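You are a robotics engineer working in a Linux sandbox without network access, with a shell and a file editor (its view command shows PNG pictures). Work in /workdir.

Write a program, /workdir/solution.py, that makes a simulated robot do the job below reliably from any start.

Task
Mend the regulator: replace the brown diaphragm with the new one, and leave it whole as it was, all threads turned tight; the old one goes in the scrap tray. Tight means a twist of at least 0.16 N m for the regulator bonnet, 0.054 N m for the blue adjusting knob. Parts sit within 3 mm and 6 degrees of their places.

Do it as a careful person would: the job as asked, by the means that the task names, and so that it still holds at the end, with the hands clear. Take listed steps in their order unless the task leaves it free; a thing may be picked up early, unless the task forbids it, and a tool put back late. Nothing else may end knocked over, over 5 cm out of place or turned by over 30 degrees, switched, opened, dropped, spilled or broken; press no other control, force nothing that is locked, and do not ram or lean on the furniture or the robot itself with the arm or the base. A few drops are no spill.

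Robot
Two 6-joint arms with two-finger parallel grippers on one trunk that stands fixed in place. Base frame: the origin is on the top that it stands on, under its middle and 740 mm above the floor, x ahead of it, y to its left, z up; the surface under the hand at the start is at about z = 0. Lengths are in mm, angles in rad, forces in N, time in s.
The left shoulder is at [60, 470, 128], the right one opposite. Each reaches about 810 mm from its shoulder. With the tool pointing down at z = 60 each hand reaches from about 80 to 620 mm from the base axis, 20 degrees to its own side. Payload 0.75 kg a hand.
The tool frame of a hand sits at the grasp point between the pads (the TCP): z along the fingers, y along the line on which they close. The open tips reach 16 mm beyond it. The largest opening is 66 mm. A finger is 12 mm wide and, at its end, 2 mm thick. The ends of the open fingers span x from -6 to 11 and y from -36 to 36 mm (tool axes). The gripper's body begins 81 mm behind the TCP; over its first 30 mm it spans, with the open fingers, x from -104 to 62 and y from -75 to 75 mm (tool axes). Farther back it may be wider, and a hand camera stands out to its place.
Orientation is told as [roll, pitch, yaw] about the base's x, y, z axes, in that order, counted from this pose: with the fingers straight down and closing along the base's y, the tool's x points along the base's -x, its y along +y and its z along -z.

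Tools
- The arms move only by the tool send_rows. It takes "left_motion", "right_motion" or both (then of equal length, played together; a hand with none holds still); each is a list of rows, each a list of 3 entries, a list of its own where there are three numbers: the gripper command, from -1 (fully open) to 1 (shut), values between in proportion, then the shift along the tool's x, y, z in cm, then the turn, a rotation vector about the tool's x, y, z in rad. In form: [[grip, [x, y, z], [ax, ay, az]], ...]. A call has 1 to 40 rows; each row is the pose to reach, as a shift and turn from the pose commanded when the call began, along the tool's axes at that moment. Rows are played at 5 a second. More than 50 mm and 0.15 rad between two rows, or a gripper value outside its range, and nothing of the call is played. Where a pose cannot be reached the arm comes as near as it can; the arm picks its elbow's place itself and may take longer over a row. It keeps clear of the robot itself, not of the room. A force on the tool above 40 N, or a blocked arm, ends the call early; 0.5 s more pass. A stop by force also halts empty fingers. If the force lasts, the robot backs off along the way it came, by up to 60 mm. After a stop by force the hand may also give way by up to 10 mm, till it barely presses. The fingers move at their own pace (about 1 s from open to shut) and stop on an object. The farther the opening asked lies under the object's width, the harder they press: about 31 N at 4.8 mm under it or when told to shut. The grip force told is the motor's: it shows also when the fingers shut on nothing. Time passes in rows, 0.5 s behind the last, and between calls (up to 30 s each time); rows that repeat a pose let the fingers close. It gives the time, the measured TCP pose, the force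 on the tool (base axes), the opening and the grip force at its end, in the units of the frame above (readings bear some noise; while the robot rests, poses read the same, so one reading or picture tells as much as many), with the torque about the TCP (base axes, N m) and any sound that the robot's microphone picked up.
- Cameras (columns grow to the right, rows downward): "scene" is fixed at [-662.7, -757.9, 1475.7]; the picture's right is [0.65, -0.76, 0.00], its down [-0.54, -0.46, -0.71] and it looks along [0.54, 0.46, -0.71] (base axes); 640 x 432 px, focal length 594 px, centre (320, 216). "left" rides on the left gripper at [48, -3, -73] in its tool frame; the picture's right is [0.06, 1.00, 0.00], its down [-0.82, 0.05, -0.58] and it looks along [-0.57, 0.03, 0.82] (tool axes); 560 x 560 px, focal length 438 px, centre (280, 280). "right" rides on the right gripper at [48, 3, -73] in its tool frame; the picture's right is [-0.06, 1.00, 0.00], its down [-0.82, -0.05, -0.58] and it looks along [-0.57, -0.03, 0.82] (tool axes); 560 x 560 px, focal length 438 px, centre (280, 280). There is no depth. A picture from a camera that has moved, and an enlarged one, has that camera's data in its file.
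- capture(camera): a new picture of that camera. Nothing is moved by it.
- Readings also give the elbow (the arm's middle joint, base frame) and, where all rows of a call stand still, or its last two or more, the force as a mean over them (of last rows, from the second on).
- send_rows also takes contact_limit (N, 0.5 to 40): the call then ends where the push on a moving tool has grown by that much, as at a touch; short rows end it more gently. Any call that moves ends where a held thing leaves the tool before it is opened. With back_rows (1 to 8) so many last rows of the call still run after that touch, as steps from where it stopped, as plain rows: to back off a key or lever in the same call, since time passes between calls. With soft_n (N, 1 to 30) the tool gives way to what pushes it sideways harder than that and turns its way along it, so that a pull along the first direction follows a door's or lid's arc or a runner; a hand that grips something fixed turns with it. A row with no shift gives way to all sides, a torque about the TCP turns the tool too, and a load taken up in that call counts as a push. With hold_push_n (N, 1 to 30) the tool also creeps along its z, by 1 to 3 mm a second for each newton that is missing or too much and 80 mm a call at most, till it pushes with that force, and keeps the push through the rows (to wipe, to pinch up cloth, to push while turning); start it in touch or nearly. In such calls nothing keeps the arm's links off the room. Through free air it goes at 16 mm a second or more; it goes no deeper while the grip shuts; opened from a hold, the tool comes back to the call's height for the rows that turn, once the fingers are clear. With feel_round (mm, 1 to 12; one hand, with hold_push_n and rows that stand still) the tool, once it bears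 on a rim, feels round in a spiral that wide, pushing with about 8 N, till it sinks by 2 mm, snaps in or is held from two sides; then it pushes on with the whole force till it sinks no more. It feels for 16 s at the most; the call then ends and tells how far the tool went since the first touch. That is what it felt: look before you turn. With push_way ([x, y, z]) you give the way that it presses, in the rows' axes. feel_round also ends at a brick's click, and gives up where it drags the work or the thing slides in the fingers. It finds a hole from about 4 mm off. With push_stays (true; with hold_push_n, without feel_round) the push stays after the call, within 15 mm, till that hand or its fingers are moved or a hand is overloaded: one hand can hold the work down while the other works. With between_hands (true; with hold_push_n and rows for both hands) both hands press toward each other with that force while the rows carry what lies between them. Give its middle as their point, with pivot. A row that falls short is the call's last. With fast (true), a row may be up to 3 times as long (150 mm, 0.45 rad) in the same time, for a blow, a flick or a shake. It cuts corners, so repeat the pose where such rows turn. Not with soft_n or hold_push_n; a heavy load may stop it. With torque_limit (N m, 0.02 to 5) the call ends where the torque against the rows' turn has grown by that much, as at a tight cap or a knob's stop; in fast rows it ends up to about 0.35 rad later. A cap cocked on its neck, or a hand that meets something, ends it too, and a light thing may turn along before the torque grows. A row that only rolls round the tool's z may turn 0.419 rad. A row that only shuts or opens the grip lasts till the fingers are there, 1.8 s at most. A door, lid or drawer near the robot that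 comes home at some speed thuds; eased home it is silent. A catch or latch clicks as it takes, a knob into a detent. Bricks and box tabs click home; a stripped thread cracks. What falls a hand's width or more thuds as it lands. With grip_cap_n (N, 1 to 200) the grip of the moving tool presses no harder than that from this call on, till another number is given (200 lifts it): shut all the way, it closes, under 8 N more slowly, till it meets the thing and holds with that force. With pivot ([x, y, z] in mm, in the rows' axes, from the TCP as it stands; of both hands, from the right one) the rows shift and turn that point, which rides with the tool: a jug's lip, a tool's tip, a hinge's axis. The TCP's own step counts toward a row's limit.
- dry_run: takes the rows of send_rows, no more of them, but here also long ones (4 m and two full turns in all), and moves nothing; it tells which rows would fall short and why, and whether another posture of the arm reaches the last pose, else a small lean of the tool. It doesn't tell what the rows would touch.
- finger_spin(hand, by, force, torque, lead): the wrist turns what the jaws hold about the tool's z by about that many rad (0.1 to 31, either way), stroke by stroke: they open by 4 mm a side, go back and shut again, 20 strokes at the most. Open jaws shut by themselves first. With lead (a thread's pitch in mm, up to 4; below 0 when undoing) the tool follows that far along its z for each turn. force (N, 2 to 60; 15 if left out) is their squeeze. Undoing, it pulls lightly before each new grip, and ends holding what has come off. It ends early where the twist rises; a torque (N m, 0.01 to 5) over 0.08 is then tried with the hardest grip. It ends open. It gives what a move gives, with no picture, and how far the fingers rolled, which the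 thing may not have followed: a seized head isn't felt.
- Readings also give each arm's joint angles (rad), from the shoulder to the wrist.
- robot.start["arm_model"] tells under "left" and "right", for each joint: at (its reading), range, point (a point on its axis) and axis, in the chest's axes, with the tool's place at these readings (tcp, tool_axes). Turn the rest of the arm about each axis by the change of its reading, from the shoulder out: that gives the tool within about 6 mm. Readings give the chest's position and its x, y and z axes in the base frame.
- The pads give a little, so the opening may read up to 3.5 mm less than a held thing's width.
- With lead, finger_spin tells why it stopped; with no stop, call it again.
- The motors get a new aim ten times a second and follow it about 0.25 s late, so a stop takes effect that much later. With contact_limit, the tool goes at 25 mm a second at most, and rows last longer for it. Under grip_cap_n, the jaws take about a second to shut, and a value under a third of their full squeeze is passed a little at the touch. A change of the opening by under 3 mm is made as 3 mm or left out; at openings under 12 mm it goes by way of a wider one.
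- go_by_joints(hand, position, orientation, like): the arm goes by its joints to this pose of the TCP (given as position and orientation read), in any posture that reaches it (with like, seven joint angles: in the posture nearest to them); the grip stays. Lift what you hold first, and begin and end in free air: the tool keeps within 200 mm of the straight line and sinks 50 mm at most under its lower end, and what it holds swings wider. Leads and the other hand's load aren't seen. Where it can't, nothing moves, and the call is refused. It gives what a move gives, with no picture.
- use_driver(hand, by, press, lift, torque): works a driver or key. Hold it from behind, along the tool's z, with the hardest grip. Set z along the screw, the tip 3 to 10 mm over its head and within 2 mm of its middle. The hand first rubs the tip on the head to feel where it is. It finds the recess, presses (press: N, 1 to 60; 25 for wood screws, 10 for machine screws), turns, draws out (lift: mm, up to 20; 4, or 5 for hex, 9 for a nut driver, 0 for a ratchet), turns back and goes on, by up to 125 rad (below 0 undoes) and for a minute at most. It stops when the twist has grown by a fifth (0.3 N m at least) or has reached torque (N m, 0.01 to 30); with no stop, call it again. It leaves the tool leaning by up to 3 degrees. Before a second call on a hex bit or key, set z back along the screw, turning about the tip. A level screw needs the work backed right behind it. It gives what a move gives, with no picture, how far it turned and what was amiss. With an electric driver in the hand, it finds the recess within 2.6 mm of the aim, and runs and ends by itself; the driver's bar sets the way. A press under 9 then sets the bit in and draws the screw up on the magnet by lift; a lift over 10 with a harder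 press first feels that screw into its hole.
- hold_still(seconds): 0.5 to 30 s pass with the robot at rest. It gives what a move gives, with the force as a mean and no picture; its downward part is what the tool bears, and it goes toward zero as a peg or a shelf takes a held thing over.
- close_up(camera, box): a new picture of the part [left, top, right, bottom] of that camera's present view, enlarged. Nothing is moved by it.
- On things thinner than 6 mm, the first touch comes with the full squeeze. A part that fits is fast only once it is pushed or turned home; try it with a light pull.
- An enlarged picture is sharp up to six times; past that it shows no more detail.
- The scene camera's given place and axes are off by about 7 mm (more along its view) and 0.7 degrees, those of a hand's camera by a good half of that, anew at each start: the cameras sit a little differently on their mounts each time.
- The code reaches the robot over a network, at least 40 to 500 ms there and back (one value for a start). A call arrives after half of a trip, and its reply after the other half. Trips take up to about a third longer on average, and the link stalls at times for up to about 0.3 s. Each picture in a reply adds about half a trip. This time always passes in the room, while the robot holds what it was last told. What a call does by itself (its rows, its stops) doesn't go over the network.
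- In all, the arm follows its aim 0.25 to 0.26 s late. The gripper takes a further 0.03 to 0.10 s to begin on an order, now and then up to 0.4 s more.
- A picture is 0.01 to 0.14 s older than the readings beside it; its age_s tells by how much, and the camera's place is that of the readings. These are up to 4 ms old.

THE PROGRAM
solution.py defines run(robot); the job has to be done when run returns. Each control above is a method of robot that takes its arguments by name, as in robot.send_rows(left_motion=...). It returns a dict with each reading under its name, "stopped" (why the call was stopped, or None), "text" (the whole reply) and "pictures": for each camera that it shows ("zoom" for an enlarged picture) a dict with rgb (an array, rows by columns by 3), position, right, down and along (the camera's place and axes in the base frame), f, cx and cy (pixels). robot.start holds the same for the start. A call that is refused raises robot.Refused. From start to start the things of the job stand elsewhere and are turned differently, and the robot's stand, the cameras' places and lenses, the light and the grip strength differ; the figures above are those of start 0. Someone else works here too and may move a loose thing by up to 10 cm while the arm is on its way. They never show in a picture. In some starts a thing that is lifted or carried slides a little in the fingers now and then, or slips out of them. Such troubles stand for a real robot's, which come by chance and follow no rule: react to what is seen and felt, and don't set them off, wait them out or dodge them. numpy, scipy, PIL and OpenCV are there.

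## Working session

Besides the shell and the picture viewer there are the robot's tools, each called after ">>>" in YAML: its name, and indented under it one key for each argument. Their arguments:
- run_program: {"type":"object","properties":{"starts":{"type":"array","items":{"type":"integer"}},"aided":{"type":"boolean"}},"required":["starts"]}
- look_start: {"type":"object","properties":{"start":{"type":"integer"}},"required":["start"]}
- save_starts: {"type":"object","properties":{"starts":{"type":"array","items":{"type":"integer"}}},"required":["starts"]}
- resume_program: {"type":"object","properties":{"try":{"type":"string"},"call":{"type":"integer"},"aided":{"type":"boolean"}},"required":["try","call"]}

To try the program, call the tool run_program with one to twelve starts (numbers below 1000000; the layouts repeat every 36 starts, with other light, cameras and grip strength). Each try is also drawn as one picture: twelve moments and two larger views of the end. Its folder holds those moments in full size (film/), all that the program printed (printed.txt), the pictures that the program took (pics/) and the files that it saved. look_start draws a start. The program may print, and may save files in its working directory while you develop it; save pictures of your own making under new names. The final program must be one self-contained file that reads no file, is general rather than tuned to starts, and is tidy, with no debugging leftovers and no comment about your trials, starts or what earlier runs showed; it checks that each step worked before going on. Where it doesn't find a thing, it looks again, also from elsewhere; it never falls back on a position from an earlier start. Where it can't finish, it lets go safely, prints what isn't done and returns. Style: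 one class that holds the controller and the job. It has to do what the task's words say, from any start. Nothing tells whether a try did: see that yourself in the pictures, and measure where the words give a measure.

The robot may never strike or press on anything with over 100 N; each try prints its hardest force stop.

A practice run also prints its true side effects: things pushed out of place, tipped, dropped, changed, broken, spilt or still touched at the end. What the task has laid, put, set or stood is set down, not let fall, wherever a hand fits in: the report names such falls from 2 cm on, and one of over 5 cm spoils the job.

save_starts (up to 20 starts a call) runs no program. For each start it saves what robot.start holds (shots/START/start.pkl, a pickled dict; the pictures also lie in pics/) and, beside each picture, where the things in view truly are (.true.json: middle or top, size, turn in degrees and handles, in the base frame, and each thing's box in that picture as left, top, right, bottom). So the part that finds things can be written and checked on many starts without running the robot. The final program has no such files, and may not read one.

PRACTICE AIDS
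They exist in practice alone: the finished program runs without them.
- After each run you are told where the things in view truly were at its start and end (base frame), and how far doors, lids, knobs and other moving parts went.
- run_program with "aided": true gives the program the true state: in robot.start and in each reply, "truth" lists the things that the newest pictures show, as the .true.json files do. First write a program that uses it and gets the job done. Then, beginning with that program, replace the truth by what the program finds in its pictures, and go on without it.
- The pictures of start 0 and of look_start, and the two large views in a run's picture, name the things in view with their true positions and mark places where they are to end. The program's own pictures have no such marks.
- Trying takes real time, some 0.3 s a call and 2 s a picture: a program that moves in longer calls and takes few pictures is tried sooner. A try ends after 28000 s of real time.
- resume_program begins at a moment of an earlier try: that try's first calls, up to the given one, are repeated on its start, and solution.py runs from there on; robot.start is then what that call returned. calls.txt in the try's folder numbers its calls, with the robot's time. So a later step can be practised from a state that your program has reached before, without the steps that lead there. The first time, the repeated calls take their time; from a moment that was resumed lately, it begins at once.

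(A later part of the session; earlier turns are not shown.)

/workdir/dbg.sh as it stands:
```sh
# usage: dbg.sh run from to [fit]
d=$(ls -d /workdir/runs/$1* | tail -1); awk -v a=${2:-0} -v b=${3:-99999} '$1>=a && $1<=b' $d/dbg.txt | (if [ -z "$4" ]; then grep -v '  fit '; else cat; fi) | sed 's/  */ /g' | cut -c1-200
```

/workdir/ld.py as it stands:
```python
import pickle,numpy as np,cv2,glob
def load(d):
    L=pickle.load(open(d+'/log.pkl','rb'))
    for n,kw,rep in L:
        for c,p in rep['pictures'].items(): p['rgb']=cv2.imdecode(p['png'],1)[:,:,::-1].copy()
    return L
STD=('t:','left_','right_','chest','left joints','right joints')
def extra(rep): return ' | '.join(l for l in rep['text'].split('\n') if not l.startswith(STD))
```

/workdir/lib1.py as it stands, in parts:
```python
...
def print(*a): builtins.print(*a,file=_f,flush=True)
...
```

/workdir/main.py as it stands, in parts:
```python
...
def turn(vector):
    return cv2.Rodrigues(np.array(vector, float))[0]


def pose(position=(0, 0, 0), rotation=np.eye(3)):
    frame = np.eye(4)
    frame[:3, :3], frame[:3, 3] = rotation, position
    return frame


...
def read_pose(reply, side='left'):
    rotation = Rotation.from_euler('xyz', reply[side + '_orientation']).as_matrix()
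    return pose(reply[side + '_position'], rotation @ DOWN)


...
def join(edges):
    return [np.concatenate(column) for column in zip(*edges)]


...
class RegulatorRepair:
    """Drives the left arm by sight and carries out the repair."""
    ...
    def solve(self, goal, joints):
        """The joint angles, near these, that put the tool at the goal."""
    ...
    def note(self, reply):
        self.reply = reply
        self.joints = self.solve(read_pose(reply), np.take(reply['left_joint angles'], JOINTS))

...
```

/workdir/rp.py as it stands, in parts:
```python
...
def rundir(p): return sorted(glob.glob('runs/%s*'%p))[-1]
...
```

>>> run_program:
  starts: [2,4,9]
  aided: true

```text
start 2: the program ran to its end; ended at 433 s after 193 calls; force stops 0; side effects: none; picture: runs/030_start2/film.png
truly, at the start (base frame, mm): new diaphragm middle [36.0, 145.0, 9.0], turned -128.0 degrees; regulator bonnet middle [150.0, 320.0, 84.0], turned -90.0 degrees; blue adjusting knob middle [150.0, 320.0, 129.0], turned -90.0 degrees; scrap tray top [272.0, 44.0, 4.0], turned -80.0 degrees; leaflet middle [384.0, 376.0, 133.0], turned -77.0 degrees; hose chart middle [530.0, -450.0, 148.0], turned -90.0 degrees; red hose plug middle [268.0, -360.0, 9.0], turned -90.0 degrees; red hose middle [175.0, -287.0, 5.0]; scrap tray middle [272.0, 44.0, 15.0], turned -80.0 degrees; work gloves middle [418.0, 726.0, 13.0], turned -170.0 degrees; blue hose plug middle [268.0, -155.0, 9.0], turned -90.0 degrees
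truly, at the end (base frame, mm): new diaphragm middle [-32.0, 210.0, 9.0], turned -126.0 degrees; green spring middle [245.0, 207.0, 16.0], turned 180.0 degrees; spring button middle [245.0, 206.0, 36.0], turned 180.0 degrees; regulator bonnet middle [177.0, 136.0, 32.0], turned -15.0 degrees; blue adjusting knob middle [177.0, 136.0, 80.0], turned -19.0 degrees; brown diaphragm middle [274.0, 42.0, 13.0], turned -155.0 degrees; scrap tray top [272.0, 44.0, 4.0], turned -80.0 degrees; hose chart middle [530.0, -450.0, 148.0], turned -90.0 degrees; red hose plug middle [268.0, -360.0, 9.0], turned -90.0 degrees; leaflet middle [384.0, 376.0, 133.0], turned -77.0 degrees; red hose middle [175.0, -287.0, 5.0]; scrap tray middle [272.0, 44.0, 15.0], turned -80.0 degrees; blue hose plug middle [268.0, -155.0, 9.0], turned -90.0 degrees
Stopped: the place for the new diaphragm is out of reach. Not done: fit the new diaphragm; put back the spring; put back the bonnet; tighten the bonnet and the knob.
calls 194 t 432.8 cpu 15

start 4: the program ran to its end; ended at 1000 s after 846 calls; force stops 0; side effects: none; picture: runs/030_start4/film.png
truly, at the start (base frame, mm): new diaphragm middle [342.0, -29.0, 9.0], turned 39.0 degrees; regulator bonnet middle [300.0, 120.0, 84.0], turned -90.0 degrees; blue adjusting knob middle [300.0, 120.0, 129.0], turned -90.0 degrees; scrap tray top [218.0, -81.0, 4.0], turned -68.0 degrees; scrap tray middle [218.0, -81.0, 15.0], turned -68.0 degrees; leaflet middle [629.0, 160.0, 133.0], turned -90.0 degrees; work gloves middle [568.0, 526.0, 13.0], turned -170.0 degrees; blue hose plug middle [418.0, -355.0, 9.0], turned -90.0 degrees
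truly, at the end (base frame, mm): new diaphragm middle [300.0, 120.0, 66.0], turned -126.0 degrees; green spring middle [175.0, 166.0, 16.0], turned 164.0 degrees; spring button middle [175.0, 166.0, 36.0], turned 164.0 degrees; regulator bonnet middle [252.0, 275.0, 32.0], turned -58.0 degrees; brown diaphragm middle [217.0, -80.0, 13.0], turned 134.0 degrees; scrap tray top [218.0, -81.0, 4.0], turned -68.0 degrees; red hose middle [325.0, -487.0, 5.0]; red hose plug middle [418.0, -415.0, 9.0], turned -90.0 degrees; red hose plug middle [418.0, -560.0, 9.0], turned -90.0 degrees; scrap tray middle [218.0, -81.0, 15.0], turned -68.0 degrees; blue hose plug middle [418.0, -355.0, 9.0], turned -90.0 degrees; leaflet middle [629.0, 160.0, 133.0], turned -90.0 degrees
Stopped: the new diaphragm could not be put in its place. Not done: fit the new diaphragm; put back the spring; put back the bonnet; tighten the bonnet and the knob.
calls 847 t 999.7 cpu 28

start 9: the program ran to its end; ended at 955 s after 669 calls; force stops 0; side effects: none; picture: runs/030_start9/film.png
truly, at the start (base frame, mm): new diaphragm middle [152.0, -41.0, 9.0], turned 156.0 degrees; regulator bonnet middle [200.0, 120.0, 84.0], turned -90.0 degrees; blue adjusting knob middle [200.0, 120.0, 129.0], turned -90.0 degrees; scrap tray top [141.0, -166.0, 4.0], turned -29.0 degrees; leaflet middle [413.0, 178.0, 133.0], turned -86.0 degrees; scrap tray middle [141.0, -166.0, 15.0], turned -29.0 degrees; work gloves middle [468.0, 526.0, 13.0], turned -170.0 degrees; blue hose plug middle [318.0, -355.0, 9.0], turned -90.0 degrees
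truly, at the end (base frame, mm): new diaphragm middle [200.0, 120.0, 66.0], turned -162.0 degrees; green spring middle [199.0, 120.0, 77.0], turned -91.0 degrees; spring button middle [199.0, 120.0, 97.0], turned -91.0 degrees; regulator bonnet middle [139.0, 270.0, 32.0], turned -83.0 degrees; blue adjusting knob middle [139.0, 270.0, 80.0], turned -84.0 degrees; brown diaphragm middle [142.0, -172.0, 13.0], turned 135.0 degrees; scrap tray top [141.0, -166.0, 4.0], turned -29.0 degrees; red hose plug middle [318.0, -415.0, 9.0], turned -90.0 degrees; red hose middle [225.0, -487.0, 5.0]; red hose plug middle [318.0, -560.0, 9.0], turned -90.0 degrees; blue hose plug middle [318.0, -355.0, 9.0], turned -90.0 degrees; hose chart middle [580.0, -650.0, 148.0], turned -90.0 degrees; leaflet middle [413.0, 178.0, 133.0], turned -86.0 degrees; scrap tray middle [141.0, -166.0, 15.0], turned -29.0 degrees
Stopped: the bonnet could not be put in its place. Not done: put back the bonnet; tighten the bonnet and the knob.
calls 670 t 954.6 cpu 23
```

```bash
cd /workdir; grep -n "TRUE new" runs/030_start2/dbg.txt; sh dbg.sh 030_start2 170 200 | head -60; grep -E "^ *[0-9]+ +[<>] " runs/030_start4/dbg.txt | sed 's/  */ /g' | cut -c1-110 | head -70
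```

```text
2:   1       TRUE new diaphragm [36.0, 145.0, 9.0] tilt 0 [0.0, 18.0]
710: 183        TRUE new diaphragm [-32.0, 210.0, 9.0] tilt 0 [0.0, 18.0]
 170 TRUE brown diaphragm [274.0, 42.0, 13.0] tilt 1 [4.0, 23.0]
 170 creep 3.50 [ 0.44 -0.27 21.01] -> True n=4 at <[266.6 36. 24.1] t1.1 y-65> F[2.0, -4.2, 4.7]
 170 > release brown diaphragm t=385.9
 172 TRUE brown diaphragm [274.0, 42.0, 13.0] tilt 0 [4.0, 22.0]
 173 move -> True n=1 at <[266. 36.4 46.6] t2.1 y-65> err [ 0.2 -0.7 9.1] F[1.3, -2.3, -7.1]
 174 detect view brown diaphragm <[266.2 36.7 3.1] t0.5 y-65> 40 -> <[266.4 35.5 2.2] t0.4 y-65> 
 174 < release -> <[266.4 35.5 2.2] t0.4 y-65> 
 174 < set_down -> <[266.4 35.5 2.2] t0.4 y-65> 
 174 < discard -> True 
 174 < bring -> None 
 174 > bring new diaphragm g t=390.6
 174 > pick new diaphragm 0 t=390.6
 176 !! None every row is in reach
 176 admits <[ 34.3 143.8 24.6] t36.1 y-164> -> True 
 176 grasp_pose new diaphragm <[ 28.3 142.4 -0.7] t1.8 y0> 0 -> <[ 34.3 143.8 24.6] t36.1 y-164> 
 177 move -> True n=1 at <[265.8 36.1 125.2] t2.3 y-65> err [0.4 0. 2.3] F[0.3, -2.2, -6.4]
 179 move -> True n=2 at <[ 52.6 148.2 129.2] t35.7 y-164> err [-1.6 0.3 -1.6] F[3.8, -9.1, -0.5]
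 180 move -> True n=1 at <[ 52.1 147.4 50.1] t35.8 y-164> err [-1.1 1.1 -1.7] F[0.4, -1.3, 4.4]
 181 detect view new diaphragm <[ 28.3 142.4 -0.7] t1.8 y0> 40 -> <[ 27.5 141.7 -0.5] t0.6 y0> 
 182 settle -> True n=1 at <[ 51.2 147. 49.4] t36.1 y-164> err [-1.2 1. -0.7] F[0.8, 0.7, 3.9]
 183 TRUE new diaphragm [-32.0, 210.0, 9.0] tilt 0 [0.0, 18.0]
 183 move -> True n=1 at <[ 33.4 144.9 26.5] t36.1 y-164> err [-0.1 -1.6 0.3] F[0.4, -1.1, 4.7]
 185 settle -> True n=2 at <[ 33.1 143.3 24.9] t36.1 y-164> err [ 0.1 0. -0. ] F[1.2, -5.3, -6.6]
 186 detect view new diaphragm <[ 27.5 141.7 -0.5] t0.6 y0> 40 -> None 
 187 move -> True n=1 at <[ 50.3 147.8 48.5] t36.1 y-164> err [-0.4 0.3 0.3] F[-1.1, 0.3, -7.5]
 187 > relocate new diaphragm t=416.6
 188 move -> True n=1 at <[ 46.7 150.5 260.7] t32.0 y-169> err [ 3.5 -2.7 -0.7] F[0.7, -1.2, -5.3]
 190 move -> True n=2 at <[ 87.7 278.3 282.8] t12.2 y-95> err [ 2.5 -1.2 -0.8] F[1.3, -5.7, 3.8]
 191 detect view new diaphragm <[ 27.5 141.7 -0.5] t0.6 y0> 130 -> <[-39.5 207.8 -0.6] t0.3 y-0> 
 191 < relocate -> None 
 191 < pick -> False 
 191 > pick new diaphragm 1 t=429.6
 192 > withdraw t=431.3
 193 < withdraw -> None 
 1 > find_regulator t=5.5
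 4 < find_regulator -> None 
 4 > calibrate t=12.2
 35 < calibrate -> None offsets [-0. -0.37 0.04 2.76 -0.14 0.29] mount [ 0.6 -0.82 -0.09 -0.21 0.37 0. ] reg <
 35 > search new diaphragm t=92.0
 43 < search -> None 
 43 > search scrap tray t=116.6
 51 < search -> None 
 51 > back_off_knob t=139.2
 55 > unscrew knob 12.57 t=145.4
 75 < unscrew -> None 
 79 < back_off_knob -> None 
 79 > remove_bonnet t=187.8
 79 > unscrew bonnet 21.36 t=187.8
 113 < unscrew -> None 
 116 > bring bonnet g t=257.0
 117 > park bonnet t=257.0
 123 > set_down bonnet <[250. 270. 0.] t0.0 y-46> t=269.5
 130 > release bonnet t=278.0
 134 < release -> <[247.5 269.7 -0.2] t0.4 y-46> 
 134 < set_down -> <[247.5 269.7 -0.2] t0.4 y-46> 
 134 < park -> True 
 134 < bring -> None 
 134 < remove_bonnet -> None 
 134 > bring spring g t=284.2
 134 > pick spring 0 t=284.2
 162 < pick -> True 
 164 > park spring t=314.2
 170 > set_down spring <[170. 160. -0.] t0.0 y-105> t=325.4
 176 > release spring t=331.6
 180 < release -> <[168.8 162.5 -1.4] t0.8 y-105> 
 180 < set_down -> <[168.8 162.5 -1.4] t0.8 y-105> 
 180 < park -> True 
 180 < bring -> None 
 180 > bring brown diaphragm g t=336.9
 180 > pick brown diaphragm 0 t=336.9
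 195 < pick -> False 
 195 > pick brown diaphragm 1 t=356.9
 205 > relocate brown diaphragm t=368.6
 208 < relocate -> None 
 208 < pick -> False 
 208 > pick brown diaphragm 2 t=373.7
 220 < pick -> True 
 222 > discard brown diaphragm t=388.1
 227 > set_down brown diaphragm <[208.1 -87.4 5.5] t4.0 y-144> t=400.3
 232 > release brown diaphragm t=406.4
 236 < release -> <[206.5 -83.6 2.2] t0.5 y-144> 
 236 < set_down -> <[206.5 -83.6 2.2] t0.5 y-144> 
 236 < discard -> True 
 236 < bring -> None 
 236 > bring new diaphragm g t=410.7
 236 > pick new diaphragm 0 t=410.7
 249 < pick -> True 
 251 > install new diaphragm t=427.8
 270 > park new diaphragm t=448.1
 275 > set_down new diaphragm <[180. 90. 0.] t0.0 y-90> t=457.0
 279 > release new diaphragm t=460.9
 283 < release -> <[179.4 91.2 -1.8] t0.5 y-90> 
 283 < set_down -> <[179.4 91.2 -1.8] t0.5 y-90> 
 283 < park -> True 
 283 < install -> False 
 283 > pick new diaphragm 1 t=465.2
 293 < pick -> True 
 295 > install new diaphragm t=477.7
 366 > release new diaphragm t=539.3
 370 < release -> <[293.8 114.1 62.4] t4.1 y-0> 
 370 < install -> False 
 370 > pick new diaphragm 2 t=544.2
 379 < pick -> True 
 381 > install new diaphragm t=553.2
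```

```bash
cd /workdir && sh dbg.sh 030_start4 180 222 | cut -c1-170; sh dbg.sh 030_start4 249 372 | cut -c1-190
```

```text
 180 detect view spring <[171.1 161.4 -0.6] t0.5 y-105> 40 -> <[168.8 162.5 -1.4] t0.8 y-105> 
 180 < release -> <[168.8 162.5 -1.4] t0.8 y-105> 
 180 < set_down -> <[168.8 162.5 -1.4] t0.8 y-105> 
 180 < park -> True 
 180 < bring -> None 
 180 > bring brown diaphragm g t=336.9
 180 > pick brown diaphragm 0 t=336.9
 182 !! None every row is in reach
 182 admits <[293.1 114.1 79.4] t0.0 y0> -> True 
 182 grasp_pose brown diaphragm <[293.1 114.1 56.9] t0.0 y0> 0 -> <[293.1 114.1 79.4] t0.0 y0> 
 183 move -> True n=1 at <[171.4 162.8 101. ] t0.9 y-105> err [-0. -1. 0.1] F[1.2, -1.4, -7.5]
 185 move -> True n=2 at <[291.7 112.1 109.4] t0.1 y-0> err [ 1.5 2. -0.5] F[-7.0, 9.6, -2.1]
 186 detect view brown diaphragm <[293.1 114.1 56.9] t0.0 y0> 40 -> <[294.7 115.5 55.3] t2.2 y0> 
 187 settle -> True n=1 at <[295.2 114.9 108.5] t0.1 y0> err [-0.5 1.2 -1.2] F[1.2, -2.0, 4.8]
 188 move -> True n=1 at <[294.7 116.5 80.5] t0.2 y0> err [-0.1 -0.5 -0.7] F[0.3, -1.4, 4.1]
 190 TRUE brown diaphragm [300.0, 121.0, 66.0] tilt 0 [57.0, 75.0]
 192 settle -> True n=4 at <[294.8 116.2 77.1] t0.5 y0> err [-0.2 -0.2 0.7] F[2.0, -1.9, -5.6]
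 193 detect view brown diaphragm <[294.7 115.5 55.3] t2.2 y0> 40 -> <[295.4 115.8 55.4] t1.0 y0> 
 194 TRUE brown diaphragm [299.0, 121.0, 68.0] tilt 4 [57.0, 79.0]
 194 shut 200 -> None gap 28.5 force 32.9
 195 TRUE brown diaphragm [300.0, 121.0, 66.0] tilt 0 [57.0, 75.0]
 195 < pick -> False 
 195 > pick brown diaphragm 1 t=356.9
 197 !! None every row is in reach
 197 admits <[295.5 115.9 77.9] t0.0 y-46> -> True 
 197 grasp_pose brown diaphragm <[295.4 115.8 55.4] t1.0 y0> 1 -> <[295.5 115.9 77.9] t0.0 y-46> 
 198 move -> True n=1 at <[294.2 115.9 97.9] t0.7 y-0> err [0.4 0.1 1.6] F[0.5, -0.4, -7.1]
 199 move -> True n=1 at <[296.3 114.5 110.8] t0.6 y-46> err [-0.7 1.5 -3.4] F[3.6, -7.2, -2.5]
 200 detect view brown diaphragm <[295.4 115.8 55.4] t1.0 y0> 40 -> <[293.9 114.4 55.8] t0.4 y0> 
 201 settle -> True n=1 at <[294.3 114.6 107.9] t0.0 y-45> err [-0.5 -0.1 -0.1] F[-4.2, 7.2, -0.7]
 202 move -> True n=1 at <[294.1 115.2 80.3] t0.2 y-45> err [-0.3 -0.7 -0. ] F[1.1, -1.5, 4.3]
 203 settle -> True n=1 at <[293.8 114.5 77.8] t0.2 y-46> err [ 0.1 -0. 0.4] F[-0.5, -0.1, 4.7]
 204 detect view brown diaphragm <[293.9 114.4 55.8] t0.4 y0> 40 -> None 
 205 move -> True n=1 at <[292.5 115. 105.3] t0.5 y-46> err [ 1.4 -0.5 2. ] F[0.1, -0.9, -5.6]
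 205 > relocate brown diaphragm t=368.6
 206 move -> True n=1 at <[291.1 114.4 259.4] t0.1 y-46> err [1.4 0.6 0.6] F[-7.3, 11.8, -7.7]
 207 move -> True n=1 at <[239.5 198.6 299.8] t0.3 y-57> err [ 2.6 0.2 -1.7] F[5.5, -11.1, 5.6]
 208 detect view brown diaphragm <[293.9 114.4 55.8] t0.4 y0> 130 -> <[292.7 114.4 55.7] t4.2 y0> 
 208 < relocate -> None 
 208 < pick -> False 
 208 > pick brown diaphragm 2 t=373.7
 210 !! None every row is in reach
 210 admits <[293.5 114. 78.1] t0.0 y0> -> True 
 210 grasp_pose brown diaphragm <[292.7 114.4 55.7] t4.2 y0> 2 -> <[293.5 114. 78.1] t0.0 y0> 
 211 move -> True n=1 at <[294.9 113.9 107.5] t0.3 y0> err [-1.4 0.1 0.1] F[-6.4, 7.9, -0.6]
 212 detect view brown diaphragm <[292.7 114.4 55.7] t4.2 y0> 40 -> <[294.8 115. 55.9] t0.7 y0> 
 212 settle -> True n=0 at <[294.9 113.9 107.5] t0.3 y0> err [-0. 1.3 0.3] F[-6.4, 7.9, -0.6]
 213 move -> True n=1 at <[296.9 116.6 80.7] t0.2 y0> err [-2.1 -1.4 -0.4] F[0.5, -1.4, 4.1]
 215 settle -> True n=2 at <[294.8 115.5 78. ] t0.9 y-0> err [-0. -0.3 0.3] F[-2.6, 3.4, 0.7]
 216 detect view brown diaphragm <[294.8 115. 55.9] t0.7 y0> 40 -> <[295.4 115.7 55.8] t1.3 y0> 
 217 settle -> True n=1 at <[295.3 116. 77.9] t0.9 y0> err [ 0.3 -0.1 0.4] F[0.0, -0.4, 1.8]
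 218 detect view brown diaphragm <[295.4 115.7 55.8] t1.3 y0> 40 -> <[295.3 115.6 56. ] t1.0 y0> 
 219 shut 200 -> None gap 13.5 force 33.1
 220 < pick -> True 
 221 TRUE brown diaphragm [300.0, 121.0, 81.0] tilt 0 [72.0, 90.0]
 221 move -> True n=1 at <[294.8 115.5 92.4] t1.0 y0> err [ 0.3 -0.4 3.1] F[0.0, -1.0, -7.6]
 222 inspect -> True in_hand [-0.34 0.27 20.96] axis [1.5 0.2] place <[294.9 116.1 71.7] t0.5 y0>
 222 > discard brown diaphragm t=388.1
 249 < pick -> True 
 250 TRUE new diaphragm [342.0, -28.0, 19.0] tilt 0 [10.0, 28.0]
 250 move -> True n=1 at <[334.8 -34.3 31.5] t0.2 y-62> err [-0. -0.2 1.7] F[0.6, -0.4, -6.1]
 251 inspect -> True in_hand [-0.74 0.25 21.87] axis [0. 0.1] place <[334.6 -34.6 9.4] t0.1 y-62>
 251 > install new diaphragm t=427.8
 252 TRUE new diaphragm [343.0, -29.0, 81.0] tilt 0 [72.0, 90.0]
 252 move -> True n=1 at <[335.4 -34.8 93.6] t0.3 y-62> err [-0.6 0.5 0.3] F[-9.8, 17.6, -3.0]
 253 TRUE new diaphragm [297.0, 122.0, 85.0] tilt 0 [76.0, 94.0]
 253 move -> True n=1 at <[291.1 116.9 97.8] t0.4 y1> err [ 1.3 -3.2 -2. ] F[9.1, -12.2, -0.1]
 254 inspect -> True in_hand [-0.69 0.23 21.79] axis [-0. 0.2] place <[291.9 117.1 76.1] t0.5 y1>
 254 site view -> <[294.9 114.8 0.3] t0.0 y0> 
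 255 TRUE new diaphragm [297.0, 122.0, 82.0] tilt 0 [73.0, 91.0]
 256 TRUE new diaphragm [300.0, 122.0, 79.0] tilt 1 [70.0, 88.0]
 257 TRUE new diaphragm [300.0, 120.0, 79.0] tilt 0 [70.0, 89.0]
 257 settle -> True n=3 at <[294.5 114.8 92.2] t0.6 y0> err [-0.3 -0.4 -0.2] F[-6.7, 9.4, -1.1]
 258 inspect -> True in_hand [-0.68 0.23 21.77] axis [-0. 0.1] place <[295.3 114.9 70.2] t0.6 y0>
 258 site view -> <[294.7 114.7 0.1] t0.0 y0> 
 259 TRUE new diaphragm [301.0, 117.0, 76.0] tilt 1 [67.0, 86.0]
 260 TRUE new diaphragm [299.0, 121.0, 73.0] tilt 1 [63.0, 82.0]
 261 TRUE new diaphragm [300.0, 119.0, 74.0] tilt 0 [65.0, 83.0]
 261 settle -> True n=3 at <[294.1 113.8 87. ] t0.5 y0> err [0.1 0.2 0.4] F[0.9, -3.1, -6.2]
 262 inspect -> True in_hand [-0.67 0.21 21.75] axis [-0. 0.2] place <[294.9 114.5 65. ] t0.3 y0>
 262 site view -> <[294.7 114.9 0. ] t0.0 y0> 
 263 TRUE new diaphragm [300.0, 118.0, 73.0] tilt 0 [64.0, 82.0]
 264 TRUE new diaphragm [300.0, 118.0, 71.0] tilt 0 [62.0, 80.0]
 267 creep 59.52 [-0.67 0.21 21.75] -> False n=5 at <[294.8 112.2 83.8] t0.3 y0> F[-0.2, 2.0, 12.4]
 268 inspect -> True in_hand [-0.67 0.25 21.76] axis [-0.1 0.1] place <[295.5 112.8 62. ] t0.2 y0>
 269 TRUE new diaphragm [301.0, 116.0, 79.0] tilt 0 [70.0, 88.0]
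 269 move -> True n=1 at <[295.5 111. 92.1] t0.3 y0> err [-0.7 1.2 -0.3] F[0.8, 0.3, -7.4]
 270 inspect -> True in_hand [-0.69 0.22 21.8 ] axis [-0.1 0.3] place <[296.3 111.3 70.6] t0.3 y0>
 270 > park new diaphragm t=448.1
 270 bare_spot new diaphragm -> <[180. 90. 0.] t0.0 y0> 
 271 !! None every row is in reach
 271 TRUE new diaphragm [301.0, 116.0, 80.0] tilt 0 [70.0, 89.0]
 271 admits <[179.7 90.7 21.8] t0.3 y-90> -> True 
 271 grasp_pose new diaphragm <[180. 90. 0.] t0.0 y0> -> <[179.7 90.7 21.8] t0.3 y-90> 
 272 TRUE new diaphragm [188.0, 95.0, 78.0] tilt 0 [69.0, 87.0]
 273 TRUE new diaphragm [185.0, 94.0, 78.0] tilt 0 [69.0, 87.0]
 273 move -> True n=2 at <[179.1 91. 94. ] t0.6 y-89> err [ 0.6 -0.3 -0.1] F[4.4, -12.2, -1.5]
 274 TRUE new diaphragm [186.0, 95.0, 28.0] tilt 0 [18.0, 37.0]
 274 move -> True n=1 at <[180.6 91.4 43.5] t0.4 y-90> err [-1. -0.7 0.3] F[0.6, -2.4, 4.1]
 275 TRUE new diaphragm [186.0, 95.0, 27.0] tilt 1 [18.0, 37.0]
 275 inspect -> True in_hand [-0.56 0.23 25.79] axis [-0.4 0.2] place <[179.6 91.4 17.3] t0.5 y-90>
 275 > set_down new diaphragm <[180. 90. 0.] t0.0 y-90> t=457.0
 276 TRUE new diaphragm [186.0, 94.0, 15.0] tilt 0 [5.0, 24.0]
 276 move -> True n=1 at <[180.8 90.4 30.6] t0.4 y-90> err [-1.1 0.3 -0.8] F[0.5, -2.2, 4.1]
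 277 TRUE new diaphragm [186.0, 94.0, 14.0] tilt 0 [5.0, 23.0]
 277 inspect -> True in_hand [-0.55 0.23 25.77] axis [-0.4 0.1] place <[179.9 90.2 4.5] t0.2 y-90>
 278 TRUE new diaphragm [186.0, 95.0, 10.0] tilt 1 [1.0, 19.0]
 279 creep -0.50 [-0.55 0.23 25.77] -> True n=2 at <[180.7 91.7 25.6] t0.3 y-90> F[-0.9, 1.1, 3.7]
 279 > release new diaphragm t=460.9
 280 TRUE new diaphragm [186.0, 95.0, 9.0] tilt 1 [0.0, 19.0]
 281 TRUE new diaphragm [186.0, 95.0, 9.0] tilt 0 [0.0, 18.0]
 282 move -> True n=1 at <[181.8 92.4 56.2] t0.3 y-90> err [-0.3 -0.4 0.6] F[0.1, -0.9, -7.7]
 283 detect view new diaphragm <[181. 91.2 -0.2] t0.6 y-90> 40 -> <[179.4 91.2 -1.8] t0.5 y-90> 
 283 < release -> <[179.4 91.2 -1.8] t0.5 y-90> 
 283 < set_down -> <[179.4 91.2 -1.8] t0.5 y-90> 
 283 < park -> True 
 283 < install -> False 
 283 > pick new diaphragm 1 t=465.2
 285 !! None every row is in reach
 285 admits <[179.5 91.3 20.7] t0.0 y-38> -> True 
 285 grasp_pose new diaphragm <[179.4 91.2 -1.8] t0.5 y-90> 1 -> <[179.5 91.3 20.7] t0.0 y-38> 
 286 move -> True n=1 at <[179.4 92. 48.6] t0.1 y-38> err [ 0.1 -0.7 1.6] F[0.4, 1.6, 2.4]
 287 detect view new diaphragm <[179.4 91.2 -1.8] t0.5 y-90> 40 -> <[180.7 91.6 -1.3] t0.0 y-90> 
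 287 settle -> True n=0 at <[179.4 92. 48.6] t0.1 y-38> err [ 1.3 -0.3 2.2] F[0.4, 1.6, 2.4]
 288 move -> True n=1 at <[181.6 91.2 24.5] t0.1 y-38> err [-0.9 0.4 -1.3] F[0.5, -1.5, 4.6]
 290 settle -> True n=2 at <[180.5 91.8 21.6] t0.4 y-38> err [ 0.2 -0.1 -0.3] F[0.4, 0.1, 0.5]
 291 detect view new diaphragm <[180.7 91.6 -1.3] t0.0 y-90> 40 -> <[181. 91.7 -1. ] t0.2 y-90> 
 292 shut 200 -> None gap 13.2 force 33.1
 293 < pick -> True 
 294 TRUE new diaphragm [186.0, 96.0, 20.0] tilt 0 [11.0, 29.0]
 294 move -> True n=1 at <[180.2 93.2 32.7] t0.4 y-38> err [ 0.6 -1. 0.7] F[-0.5, 0.3, -7.7]
 295 inspect -> True in_hand [-1.03 0.2 22.39] axis [0.3 0.1] place <[180.3 92.9 10.2] t0.2 y-38>
 295 > install new diaphragm t=477.7
 296 TRUE new diaphragm [186.0, 97.0, 81.0] tilt 0 [72.0, 90.0]
 296 move -> True n=1 at <[179.6 94. 93.5] t0.5 y-38> err [ 0.6 -0.8 1. ] F[-0.5, -1.0, -6.8]
 297 TRUE new diaphragm [297.0, 119.0, 84.0] tilt 0 [75.0, 93.0]
 297 move -> True n=1 at <[291.7 113.9 97.2] t0.5 y-0> err [ 0.5 -0. -0.9] F[-7.0, 9.0, -1.5]
 298 TRUE new diaphragm [298.0, 119.0, 84.0] tilt 0 [75.0, 93.0]
 298 inspect -> True in_hand [-1.02 0.19 22.35] axis [0.4 0. ] place <[292.8 114.5 75.1] t0.2 y-0>
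 298 site view -> <[294.8 114.9 0.4] t0.0 y0> 
 299 TRUE new diaphragm [299.0, 119.0, 80.0] tilt 1 [71.0, 89.0]
 300 TRUE new diaphragm [299.0, 120.0, 79.0] tilt 1 [70.0, 89.0]
 300 settle -> True n=2 at <[293.6 113.8 92.6] t0.8 y0> err [0.4 0.8 0.1] F[-6.2, 8.6, 0.6]
 301 inspect -> True in_hand [-1.01 0.18 22.32] axis [0.3 0.1] place <[294.3 114.8 70.3] t0.6 y0>
 301 site view -> <[294.8 115. 0.2] t0.0 y0> 
 302 TRUE new diaphragm [301.0, 119.0, 76.0] tilt 1 [66.0, 85.0]
 303 TRUE new diaphragm [301.0, 121.0, 74.0] tilt 1 [64.0, 83.0]
 304 TRUE new diaphragm [299.0, 120.0, 75.0] tilt 1 [66.0, 85.0]
 305 TRUE new diaphragm [300.0, 120.0, 75.0] tilt 1 [66.0, 85.0]
 306 TRUE new diaphragm [300.0, 120.0, 76.0] tilt 1 [66.0, 85.0]
 307 TRUE new diaphragm [300.0, 119.0, 76.0] tilt 1 [66.0, 85.0]
 308 TRUE new diaphragm [301.0, 120.0, 75.0] tilt 1 [65.0, 85.0]
 309 TRUE new diaphragm [300.0, 120.0, 75.0] tilt 1 [65.0, 85.0]
 310 TRUE new diaphragm [300.0, 119.0, 75.0] tilt 1 [65.0, 85.0]
 311 TRUE new diaphragm [300.0, 120.0, 75.0] tilt 1 [65.0, 85.0]
 313 TRUE new diaphragm [301.0, 119.0, 75.0] tilt 1 [66.0, 85.0]
 315 TRUE new diaphragm [300.0, 119.0, 75.0] tilt 1 [66.0, 85.0]
 315 settle -> False n=14 at <[293.9 113.5 88.6] t1.3 y1> err [ 0.3 1. -0.6] F[0.4, 0.3, -2.4]
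 316 inspect -> True in_hand [-1. 0.16 22.31] axis [0.4 0.1] place <[294.5 114.6 66.2] t1.0 y1>
 316 site view -> <[294.7 115. 0.2] t0.0 y0> 
 317 TRUE new diaphragm [300.0, 120.0, 75.0] tilt 1 [66.0, 85.0]
 318 TRUE new diaphragm [299.0, 120.0, 75.0] tilt 2 [65.0, 85.0]
 319 TRUE new diaphragm [301.0, 121.0, 75.0] tilt 2 [65.0, 85.0]
 320 TRUE new diaphragm [300.0, 119.0, 75.0] tilt 1 [65.0, 85.0]
 323 TRUE new diaphragm [300.0, 120.0, 75.0] tilt 1 [65.0, 85.0]
 326 TRUE new diaphragm [299.0, 120.0, 73.0] tilt 2 [64.0, 83.0]
 327 TRUE new diaphragm [301.0, 119.0, 75.0] tilt 1 [65.0, 84.0]
 328 TRUE new diaphragm [300.0, 120.0, 75.0] tilt 2 [65.0, 85.0]
 330 settle -> False n=14 at <[294.4 114. 88.6] t1.6 y0> err [-0.3 0.5 -0.6] F[-2.8, 4.6, -3.8]
 331 TRUE new diaphragm [300.0, 120.0, 75.0] tilt 1 [66.0, 85.0]
 331 inspect -> True in_hand [-1.03 0.19 22.34] axis [0.4 0.1] place <[295. 115.3 66.3] t1.4 y0>
 331 site view -> <[294.7 115. 0.2] t0.0 y0> 
 332 TRUE new diaphragm [301.0, 119.0, 76.0] tilt 1 [66.0, 85.0]
 333 TRUE new diaphragm [301.0, 119.0, 75.0] tilt 1 [66.0, 85.0]
 334 TRUE new diaphragm [299.0, 120.0, 75.0] tilt 2 [65.0, 85.0]
 335 TRUE new diaphragm [300.0, 119.0, 75.0] tilt 1 [65.0, 85.0]
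 336 TRUE new diaphragm [300.0, 120.0, 75.0] tilt 2 [65.0, 85.0]
 339 TRUE new diaphragm [301.0, 120.0, 75.0] tilt 2 [65.0, 85.0]
 340 TRUE new diaphragm [300.0, 120.0, 75.0] tilt 2 [66.0, 85.0]
 341 TRUE new diaphragm [300.0, 120.0, 73.0] tilt 2 [63.0, 83.0]
 342 TRUE new diaphragm [300.0, 120.0, 75.0] tilt 2 [65.0, 85.0]
 343 TRUE new diaphragm [300.0, 119.0, 75.0] tilt 1 [65.0, 85.0]
 344 TRUE new diaphragm [300.0, 120.0, 75.0] tilt 2 [65.0, 85.0]
 345 TRUE new diaphragm [301.0, 119.0, 75.0] tilt 1 [66.0, 85.0]
 345 settle -> False n=14 at <[295.6 112.7 88.7] t1.4 y0> err [-1.6 1.8 -0.7] F[2.6, -5.7, -1.7]
 346 TRUE new diaphragm [301.0, 118.0, 75.0] tilt 1 [66.0, 85.0]
 346 inspect -> True in_hand [-1.02 0.17 22.33] axis [0.4 0.1] place <[296.2 113.5 66.2] t1.0 y0>
 346 site view -> <[294.6 114.9 -0.1] t0.0 y0> 
 347 TRUE new diaphragm [300.0, 120.0, 74.0] tilt 2 [64.0, 84.0]
 348 TRUE new diaphragm [300.0, 119.0, 74.0] tilt 2 [65.0, 84.0]
 350 TRUE new diaphragm [300.0, 119.0, 75.0] tilt 2 [65.0, 84.0]
 352 TRUE new diaphragm [300.0, 120.0, 75.0] tilt 2 [65.0, 85.0]
 353 TRUE new diaphragm [300.0, 119.0, 75.0] tilt 2 [65.0, 85.0]
 357 TRUE new diaphragm [300.0, 120.0, 75.0] tilt 2 [65.0, 85.0]
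 359 TRUE new diaphragm [300.0, 120.0, 74.0] tilt 2 [64.0, 84.0]
 360 settle -> False n=14 at <[294.1 113.6 87.7] t2.2 y-0> err [-0.2 0.8 0. ] F[-4.7, 7.5, -2.4]
 361 TRUE new diaphragm [300.0, 120.0, 71.0] tilt 2 [61.0, 82.0]
 362 TRUE new diaphragm [300.0, 119.0, 71.0] tilt 2 [61.0, 81.0]
 363 TRUE new diaphragm [300.0, 119.0, 70.0] tilt 2 [60.0, 80.0]
 365 TRUE new diaphragm [300.0, 119.0, 68.0] tilt 3 [58.0, 78.0]
 365 creep 59.40 [-1.02 0.17 22.33] -> True n=5 at <[294.8 113.3 81.5] t2.7 y-0> F[-3.5, 4.6, 1.8]
 366 inspect -> True in_hand [-0.94 0.15 21.71] axis [1.4 0.1] place <[294.9 114.3 59.4] t2.0 y-0>
 366 > release new diaphragm t=539.3
 368 TRUE new diaphragm [300.0, 120.0, 66.0] tilt 0 [57.0, 75.0]
 369 move -> True n=1 at <[296.4 110.5 114.6] t2.4 y-0> err [-0.5 1.6 -1.6] F[0.2, 0.1, -7.0]
 370 detect view new diaphragm <[295.1 114.2 59.8] t2.1 y-0> 40 -> <[293.8 114.1 62.4] t4.1 y-0> 
 370 < release -> <[293.8 114.1 62.4] t4.1 y-0> 
 370 site view -> <[294.4 114.6 0.1] t0.0 y0> 
 370 < install -> False 
 370 > pick new diaphragm 2 t=544.2
 372 !! None every row is in reach
 372 admits <[292.9 113.9 84.9] t0.0 y0> -> True 
 372 grasp_pose new diaphragm <[293.8 114.1 62.4] t4.1 y-0> 2 -> <[292.9 113.9 84.9] t0.0 y0> 
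```

```bash
cd /workdir && cat > t7.py <<'E'
# joint-level view of a run: command-before, motion, command-after (mrad)
import sys,numpy as np
from rp import *
import main as M
np.set_printoptions(suppress=True,precision=1,linewidth=220,floatmode='fixed',sign=' ')
def joints_log(p):
    L=load(rundir(p))
    class R: start=L[0][2]
    j=M.RegulatorRepair(R);aim=M.read_pose(L[0][2]);out=[]
    for i,(n,k,r) in enumerate(L):
        if n!='send_rows' or 'left_motion' not in k: continue
        q0=j.joints.copy();c0=j.solve(aim,q0)
        rows=k['left_motion']
        cs=[]
        for row in rows:
            cs.append(j.solve(aim@M.pose(np.array(row[1])*10,M.turn(row[2])),cs[-1] if cs else c0))
        aim=aim@M.pose(np.array(rows[-1][1])*10,M.turn(rows[-1][2]))
        j.note(r)
        if r['stopped'] or 'as far' in r['text']: aim=M.read_pose(r)
        out.append(dict(i=i,q0=q0,c0=c0,cs=np.array(cs),q1=j.joints.copy(),stopped=r['stopped'],grip=rows[-1][0],t=r['t']))
    return out
if __name__=='__main__':
    a,b=int(sys.argv[2]),int(sys.argv[3])
    f=lambda v:' '.join('%5.1f'%x for x in v*1e3)
    for o in joints_log(sys.argv[1]):
        if a<=o['i']<=b: print(o['i'],'n%2d'%len(o['cs']),'cmd-q0',f(o['cs'][-1]-o['q0']),'| moved',f(o['q1']-o['q0']),'| left',f(o['cs'][-1]-o['q1']))
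E
python3 t7.py 030_start4 252 268; python3 t7.py 030_start4 296 332
```

```text
252 n 7 cmd-q0  -1.7  -4.5 -207.5  10.8 206.6   1.5 | moved   0.3  15.1 -236.5  -2.1 223.7  -0.5 | left  -2.0 -19.7  29.1  12.9 -17.1   2.0
253 n19 cmd-q0 -85.0 -688.6 1147.9  16.9 -486.7 1003.9 | moved -81.5 -665.6 1138.5   5.1 -481.2 1004.5 | left  -3.5 -23.0   9.3  11.8  -5.5  -0.6
255 n 2 cmd-q0  -2.7  12.6  -6.9   1.0  -5.9  -0.6 | moved   0.6   8.0  -1.7  -1.5  -2.4   2.4 | left  -3.3   4.6  -5.3   2.5  -3.6  -3.1
256 n 2 cmd-q0  -2.6  14.3 -12.6  -1.7  -5.5  -4.6 | moved  -0.1  10.9  -4.7 -10.5  -4.1   4.1 | left  -2.5   3.4  -7.9   8.7  -1.4  -8.7
257 n 1 cmd-q0  -2.0  -1.5  -3.5  17.1 -13.6 -14.7 | moved  -0.6  -0.4  -1.7   2.9  -2.5  -6.7 | left  -1.4  -1.1  -1.9  14.2 -11.1  -8.0
259 n 1 cmd-q0  -1.3  13.8  -0.7  17.5 -15.8  -6.7 | moved  -0.2   8.3  -0.6   6.3 -16.8  -1.1 | left  -1.1   5.6  -0.0  11.2   1.0  -5.5
260 n 2 cmd-q0  -1.0   8.1   0.6   5.4  14.2  -0.2 | moved  -0.0   7.6   0.8  -4.3  17.7   0.6 | left  -1.0   0.5  -0.1   9.7  -3.5  -0.8
261 n 1 cmd-q0  -1.0 -28.2   0.5  15.1 -12.7  -2.0 | moved   1.6  -2.5  -1.6  -0.3  -4.4   1.7 | left  -2.5 -25.7   2.1  15.4  -8.3  -3.6
263 n 2 cmd-q0  -2.1   7.0   2.1  13.8  -6.9  -3.8 | moved  -0.7   2.3   0.3   3.1  -9.0  -1.7 | left  -1.4   4.8   1.8  10.7   2.1  -2.1
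264 n 2 cmd-q0  -1.2   7.0   1.9  11.2  -3.2  -2.7 | moved   0.4   4.4   0.8  -0.7  -0.8  -0.2 | left  -1.6   2.6   1.1  11.8  -2.5  -2.6
265 n 2 cmd-q0  -1.4   7.0   1.4  11.9  -3.3  -3.1 | moved   0.1   0.3  -0.4   0.0   0.1   0.1 | left  -1.6   6.8   1.8  11.9  -3.4  -3.2
266 n 2 cmd-q0  -1.4  10.5   1.9  12.0  -3.9  -3.5 | moved  -0.1   0.4  -0.7   0.0   0.2  -0.1 | left  -1.3  10.1   2.6  12.0  -4.1  -3.4
267 n 3 cmd-q0  -1.2  14.0   2.4  12.0  -4.4  -3.7 | moved  -0.1   0.4  -0.7   0.0   0.2  -0.1 | left  -1.1  13.6   3.1  12.0  -4.6  -3.6
296 n 7 cmd-q0  -0.5 -117.2 -99.5  15.0 192.9  -4.3 | moved   1.2 -94.1 -88.5  -1.5 186.1   4.1 | left  -1.7 -23.1 -11.1  16.4   6.8  -8.4
297 n12 cmd-q0 -271.9  90.2 -150.7   9.6  56.1 395.9 | moved -268.4  88.4 -143.6  -1.2  55.5 395.1 | left  -3.5   1.8  -7.1  10.8   0.6   0.8
299 n 1 cmd-q0  -8.5  11.8  -5.0  11.8  -8.8   5.8 | moved  -3.2   9.4  -1.6   1.9  -2.7  10.3 | left  -5.3   2.4  -3.5   9.9  -6.1  -4.6
300 n 1 cmd-q0  -3.8   3.5  -2.5   5.0  -4.2  -5.2 | moved  -0.3   2.9  -0.8  -2.1  -1.0   0.6 | left  -3.6   0.7  -1.7   7.1  -3.2  -5.7
302 n 1 cmd-q0  -3.1  11.7  -1.3   4.4  -8.8  -6.0 | moved  -0.7   8.9  -0.7  -2.9  -9.9  -1.3 | left  -2.3   2.8  -0.5   7.2   1.1  -4.7
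303 n 1 cmd-q0  -2.2   4.5  -0.4   8.8  10.8  -5.3 | moved  -0.2   2.7   2.3  -4.4   6.7   1.4 | left  -2.0   1.8  -2.7  13.2   4.1  -6.7
304 n 1 cmd-q0  -2.0 -24.8  -1.9  21.2  -3.2  -6.7 | moved   0.9  -0.9  -3.6   8.3   3.6  -2.4 | left  -2.9 -23.9   1.6  12.9  -6.7  -4.3
305 n 1 cmd-q0  -2.6 -19.8   1.1   1.7  -3.8 -15.5 | moved  -1.2  -1.4   1.9  -3.9  -3.1  -8.7 | left  -1.3 -18.4  -0.8   5.6  -0.7  -6.8
306 n 1 cmd-q0  -1.5 -16.1  -0.6  15.0  -0.9   3.8 | moved   0.9  -0.6   0.3  -1.7  -0.6   3.5 | left  -2.3 -15.5  -0.9  16.7  -0.3   0.3
307 n 1 cmd-q0  -2.2   3.3  -0.7  17.1  -0.6   3.8 | moved   0.4   0.5  -0.9   3.7  -0.7   5.0 | left  -2.6   2.8   0.3  13.4   0.1  -1.2
308 n 1 cmd-q0  -2.3   4.4   0.1   3.1   3.6   1.2 | moved  -1.1   1.1  -0.1  -6.2  -1.3   2.2 | left  -1.2   3.3   0.2   9.3   4.9  -1.0
309 n 1 cmd-q0  -1.4  -0.9   0.1  20.4   7.1  -1.9 | moved   0.7   0.0   0.4   4.0   7.0   3.0 | left  -2.1  -0.9  -0.3  16.4   0.1  -4.9
310 n 1 cmd-q0  -2.0  -3.6  -0.2  14.9  -9.8 -10.2 | moved   0.0   1.8  -2.9   2.3  -2.2  -0.8 | left  -2.1  -5.4   2.6  12.6  -7.6  -9.4
311 n 1 cmd-q0  -2.0  -6.8   1.8   6.3   2.1 -11.5 | moved  -0.4  -1.3   1.6   0.4  -1.4  -6.5 | left  -1.6  -5.4   0.2   6.0   3.5  -5.0
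312 n 1 cmd-q0  -1.7  -6.8   0.1   4.9   1.3   7.8 | moved   0.7   0.4  -0.0  -3.2   5.0   9.8 | left  -2.4  -7.2   0.1   8.1  -3.7  -2.0
313 n 1 cmd-q0  -2.2  -8.0  -0.0   9.1 -10.4 -11.1 | moved  -0.5  -0.2   0.9  -2.3 -10.5  -1.3 | left  -1.8  -7.8  -0.9  11.4   0.1  -9.7
314 n 1 cmd-q0  -1.8  -8.5  -0.7  18.5   9.3 -12.6 | moved   0.0   0.3  -0.5   3.1   0.8  -6.2 | left  -1.8  -8.7  -0.2  15.4   8.5  -6.4
315 n 1 cmd-q0  -1.8  -9.1  -0.2  14.2  12.1   0.2 | moved   0.6  -0.1  -1.3   2.1   6.4   6.6 | left  -2.4  -9.0   1.1  12.2   5.7  -6.4
317 n 1 cmd-q0  -2.2   4.4   0.7   4.6   4.8 -12.6 | moved  -0.9  -0.0   0.0   1.5   0.7  -9.5 | left  -1.3   4.4   0.7   3.1   4.0  -3.1
318 n 1 cmd-q0  -1.5   0.0   0.4   1.7   3.6  -3.3 | moved  -0.3   0.4   1.0  -0.3   4.4  -1.2 | left  -1.2  -0.4  -0.5   2.0  -0.8  -2.1
319 n 1 cmd-q0  -1.4  -3.1  -0.4   0.9  -7.3   1.0 | moved   0.6   0.5  -0.8 -10.8  -0.5   4.6 | left  -2.0  -3.5   0.3  11.7  -6.8  -3.5
320 n 1 cmd-q0  -1.9  -5.3   0.2  23.8  -9.9  -1.1 | moved  -0.3   0.3  -0.6  11.2  -4.6  -1.3 | left  -1.7  -5.6   0.8  12.6  -5.3   0.2
321 n 1 cmd-q0  -1.7  -6.7   0.5   5.2  -3.7   4.7 | moved   0.1  -0.5   0.5  -1.5  -0.7   8.7 | left  -1.9  -6.2   0.1   6.7  -3.0  -4.0
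322 n 1 cmd-q0  -1.9  -7.1  -0.0   5.5  -2.2  -6.7 | moved  -0.1   0.3  -0.8   0.0   0.5  -0.1 | left  -1.8  -7.4   0.8   5.5  -2.8  -6.6
323 n 1 cmd-q0  -1.8  -8.0   0.5   4.4   6.0 -13.4 | moved  -0.3   0.3  -1.2  -0.2   4.1  -8.4 | left  -1.5  -8.3   1.7   4.7   1.9  -5.1
324 n 1 cmd-q0  -1.6  -8.6   1.1   6.2   0.9  -9.4 | moved  -0.2   0.1  -0.4  -0.0   0.4  -0.2 | left  -1.4  -8.7   1.6   6.2   0.5  -9.2
325 n 1 cmd-q0  -1.5  -8.9   1.0   6.9  -0.1 -11.4 | moved   0.6   0.4  -0.9  -3.0   0.9  -1.3 | left  -2.2  -9.3   1.9  10.0  -1.1 -10.1
326 n 1 cmd-q0  -2.1   5.3   1.3  13.9  -1.2 -11.6 | moved   0.3   2.9   2.7   2.8  -1.5  -9.7 | left  -2.3   2.5  -1.4  11.1   0.3  -1.9
327 n 2 cmd-q0  -2.2 -26.1  -1.1   2.9  -8.8  10.4 | moved   0.2  -1.5  -1.6  -5.2  -4.9   9.2 | left  -2.4 -24.5   0.5   8.1  -4.0   1.2
328 n 1 cmd-q0  -2.2 -20.1   0.3  15.5   7.2   5.2 | moved  -0.1   0.4  -1.2   3.1   7.7   2.5 | left  -2.1 -20.4   1.5  12.4  -0.5   2.7
329 n 1 cmd-q0  -2.0 -17.5   1.0  11.6  -7.7   1.3 | moved  -0.1  -0.0  -1.4   0.0   1.4  -0.1 | left  -2.0 -17.5   2.4  11.6  -9.1   1.4
330 n 1 cmd-q0  -1.9 -15.5   1.6  11.1  -9.6   0.9 | moved  -0.6  -0.7   0.7   1.1  -1.7  -1.0 | left  -1.4 -14.7   0.9   9.9  -7.9   1.8
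332 n 1 cmd-q0  -1.5 -13.6   0.6   9.9  -6.8  -6.2 | moved  -0.1   0.1  -1.0  -0.0  -2.8  -1.0 | left  -1.4 -13.7   1.6   9.9  -4.0  -5.1
```

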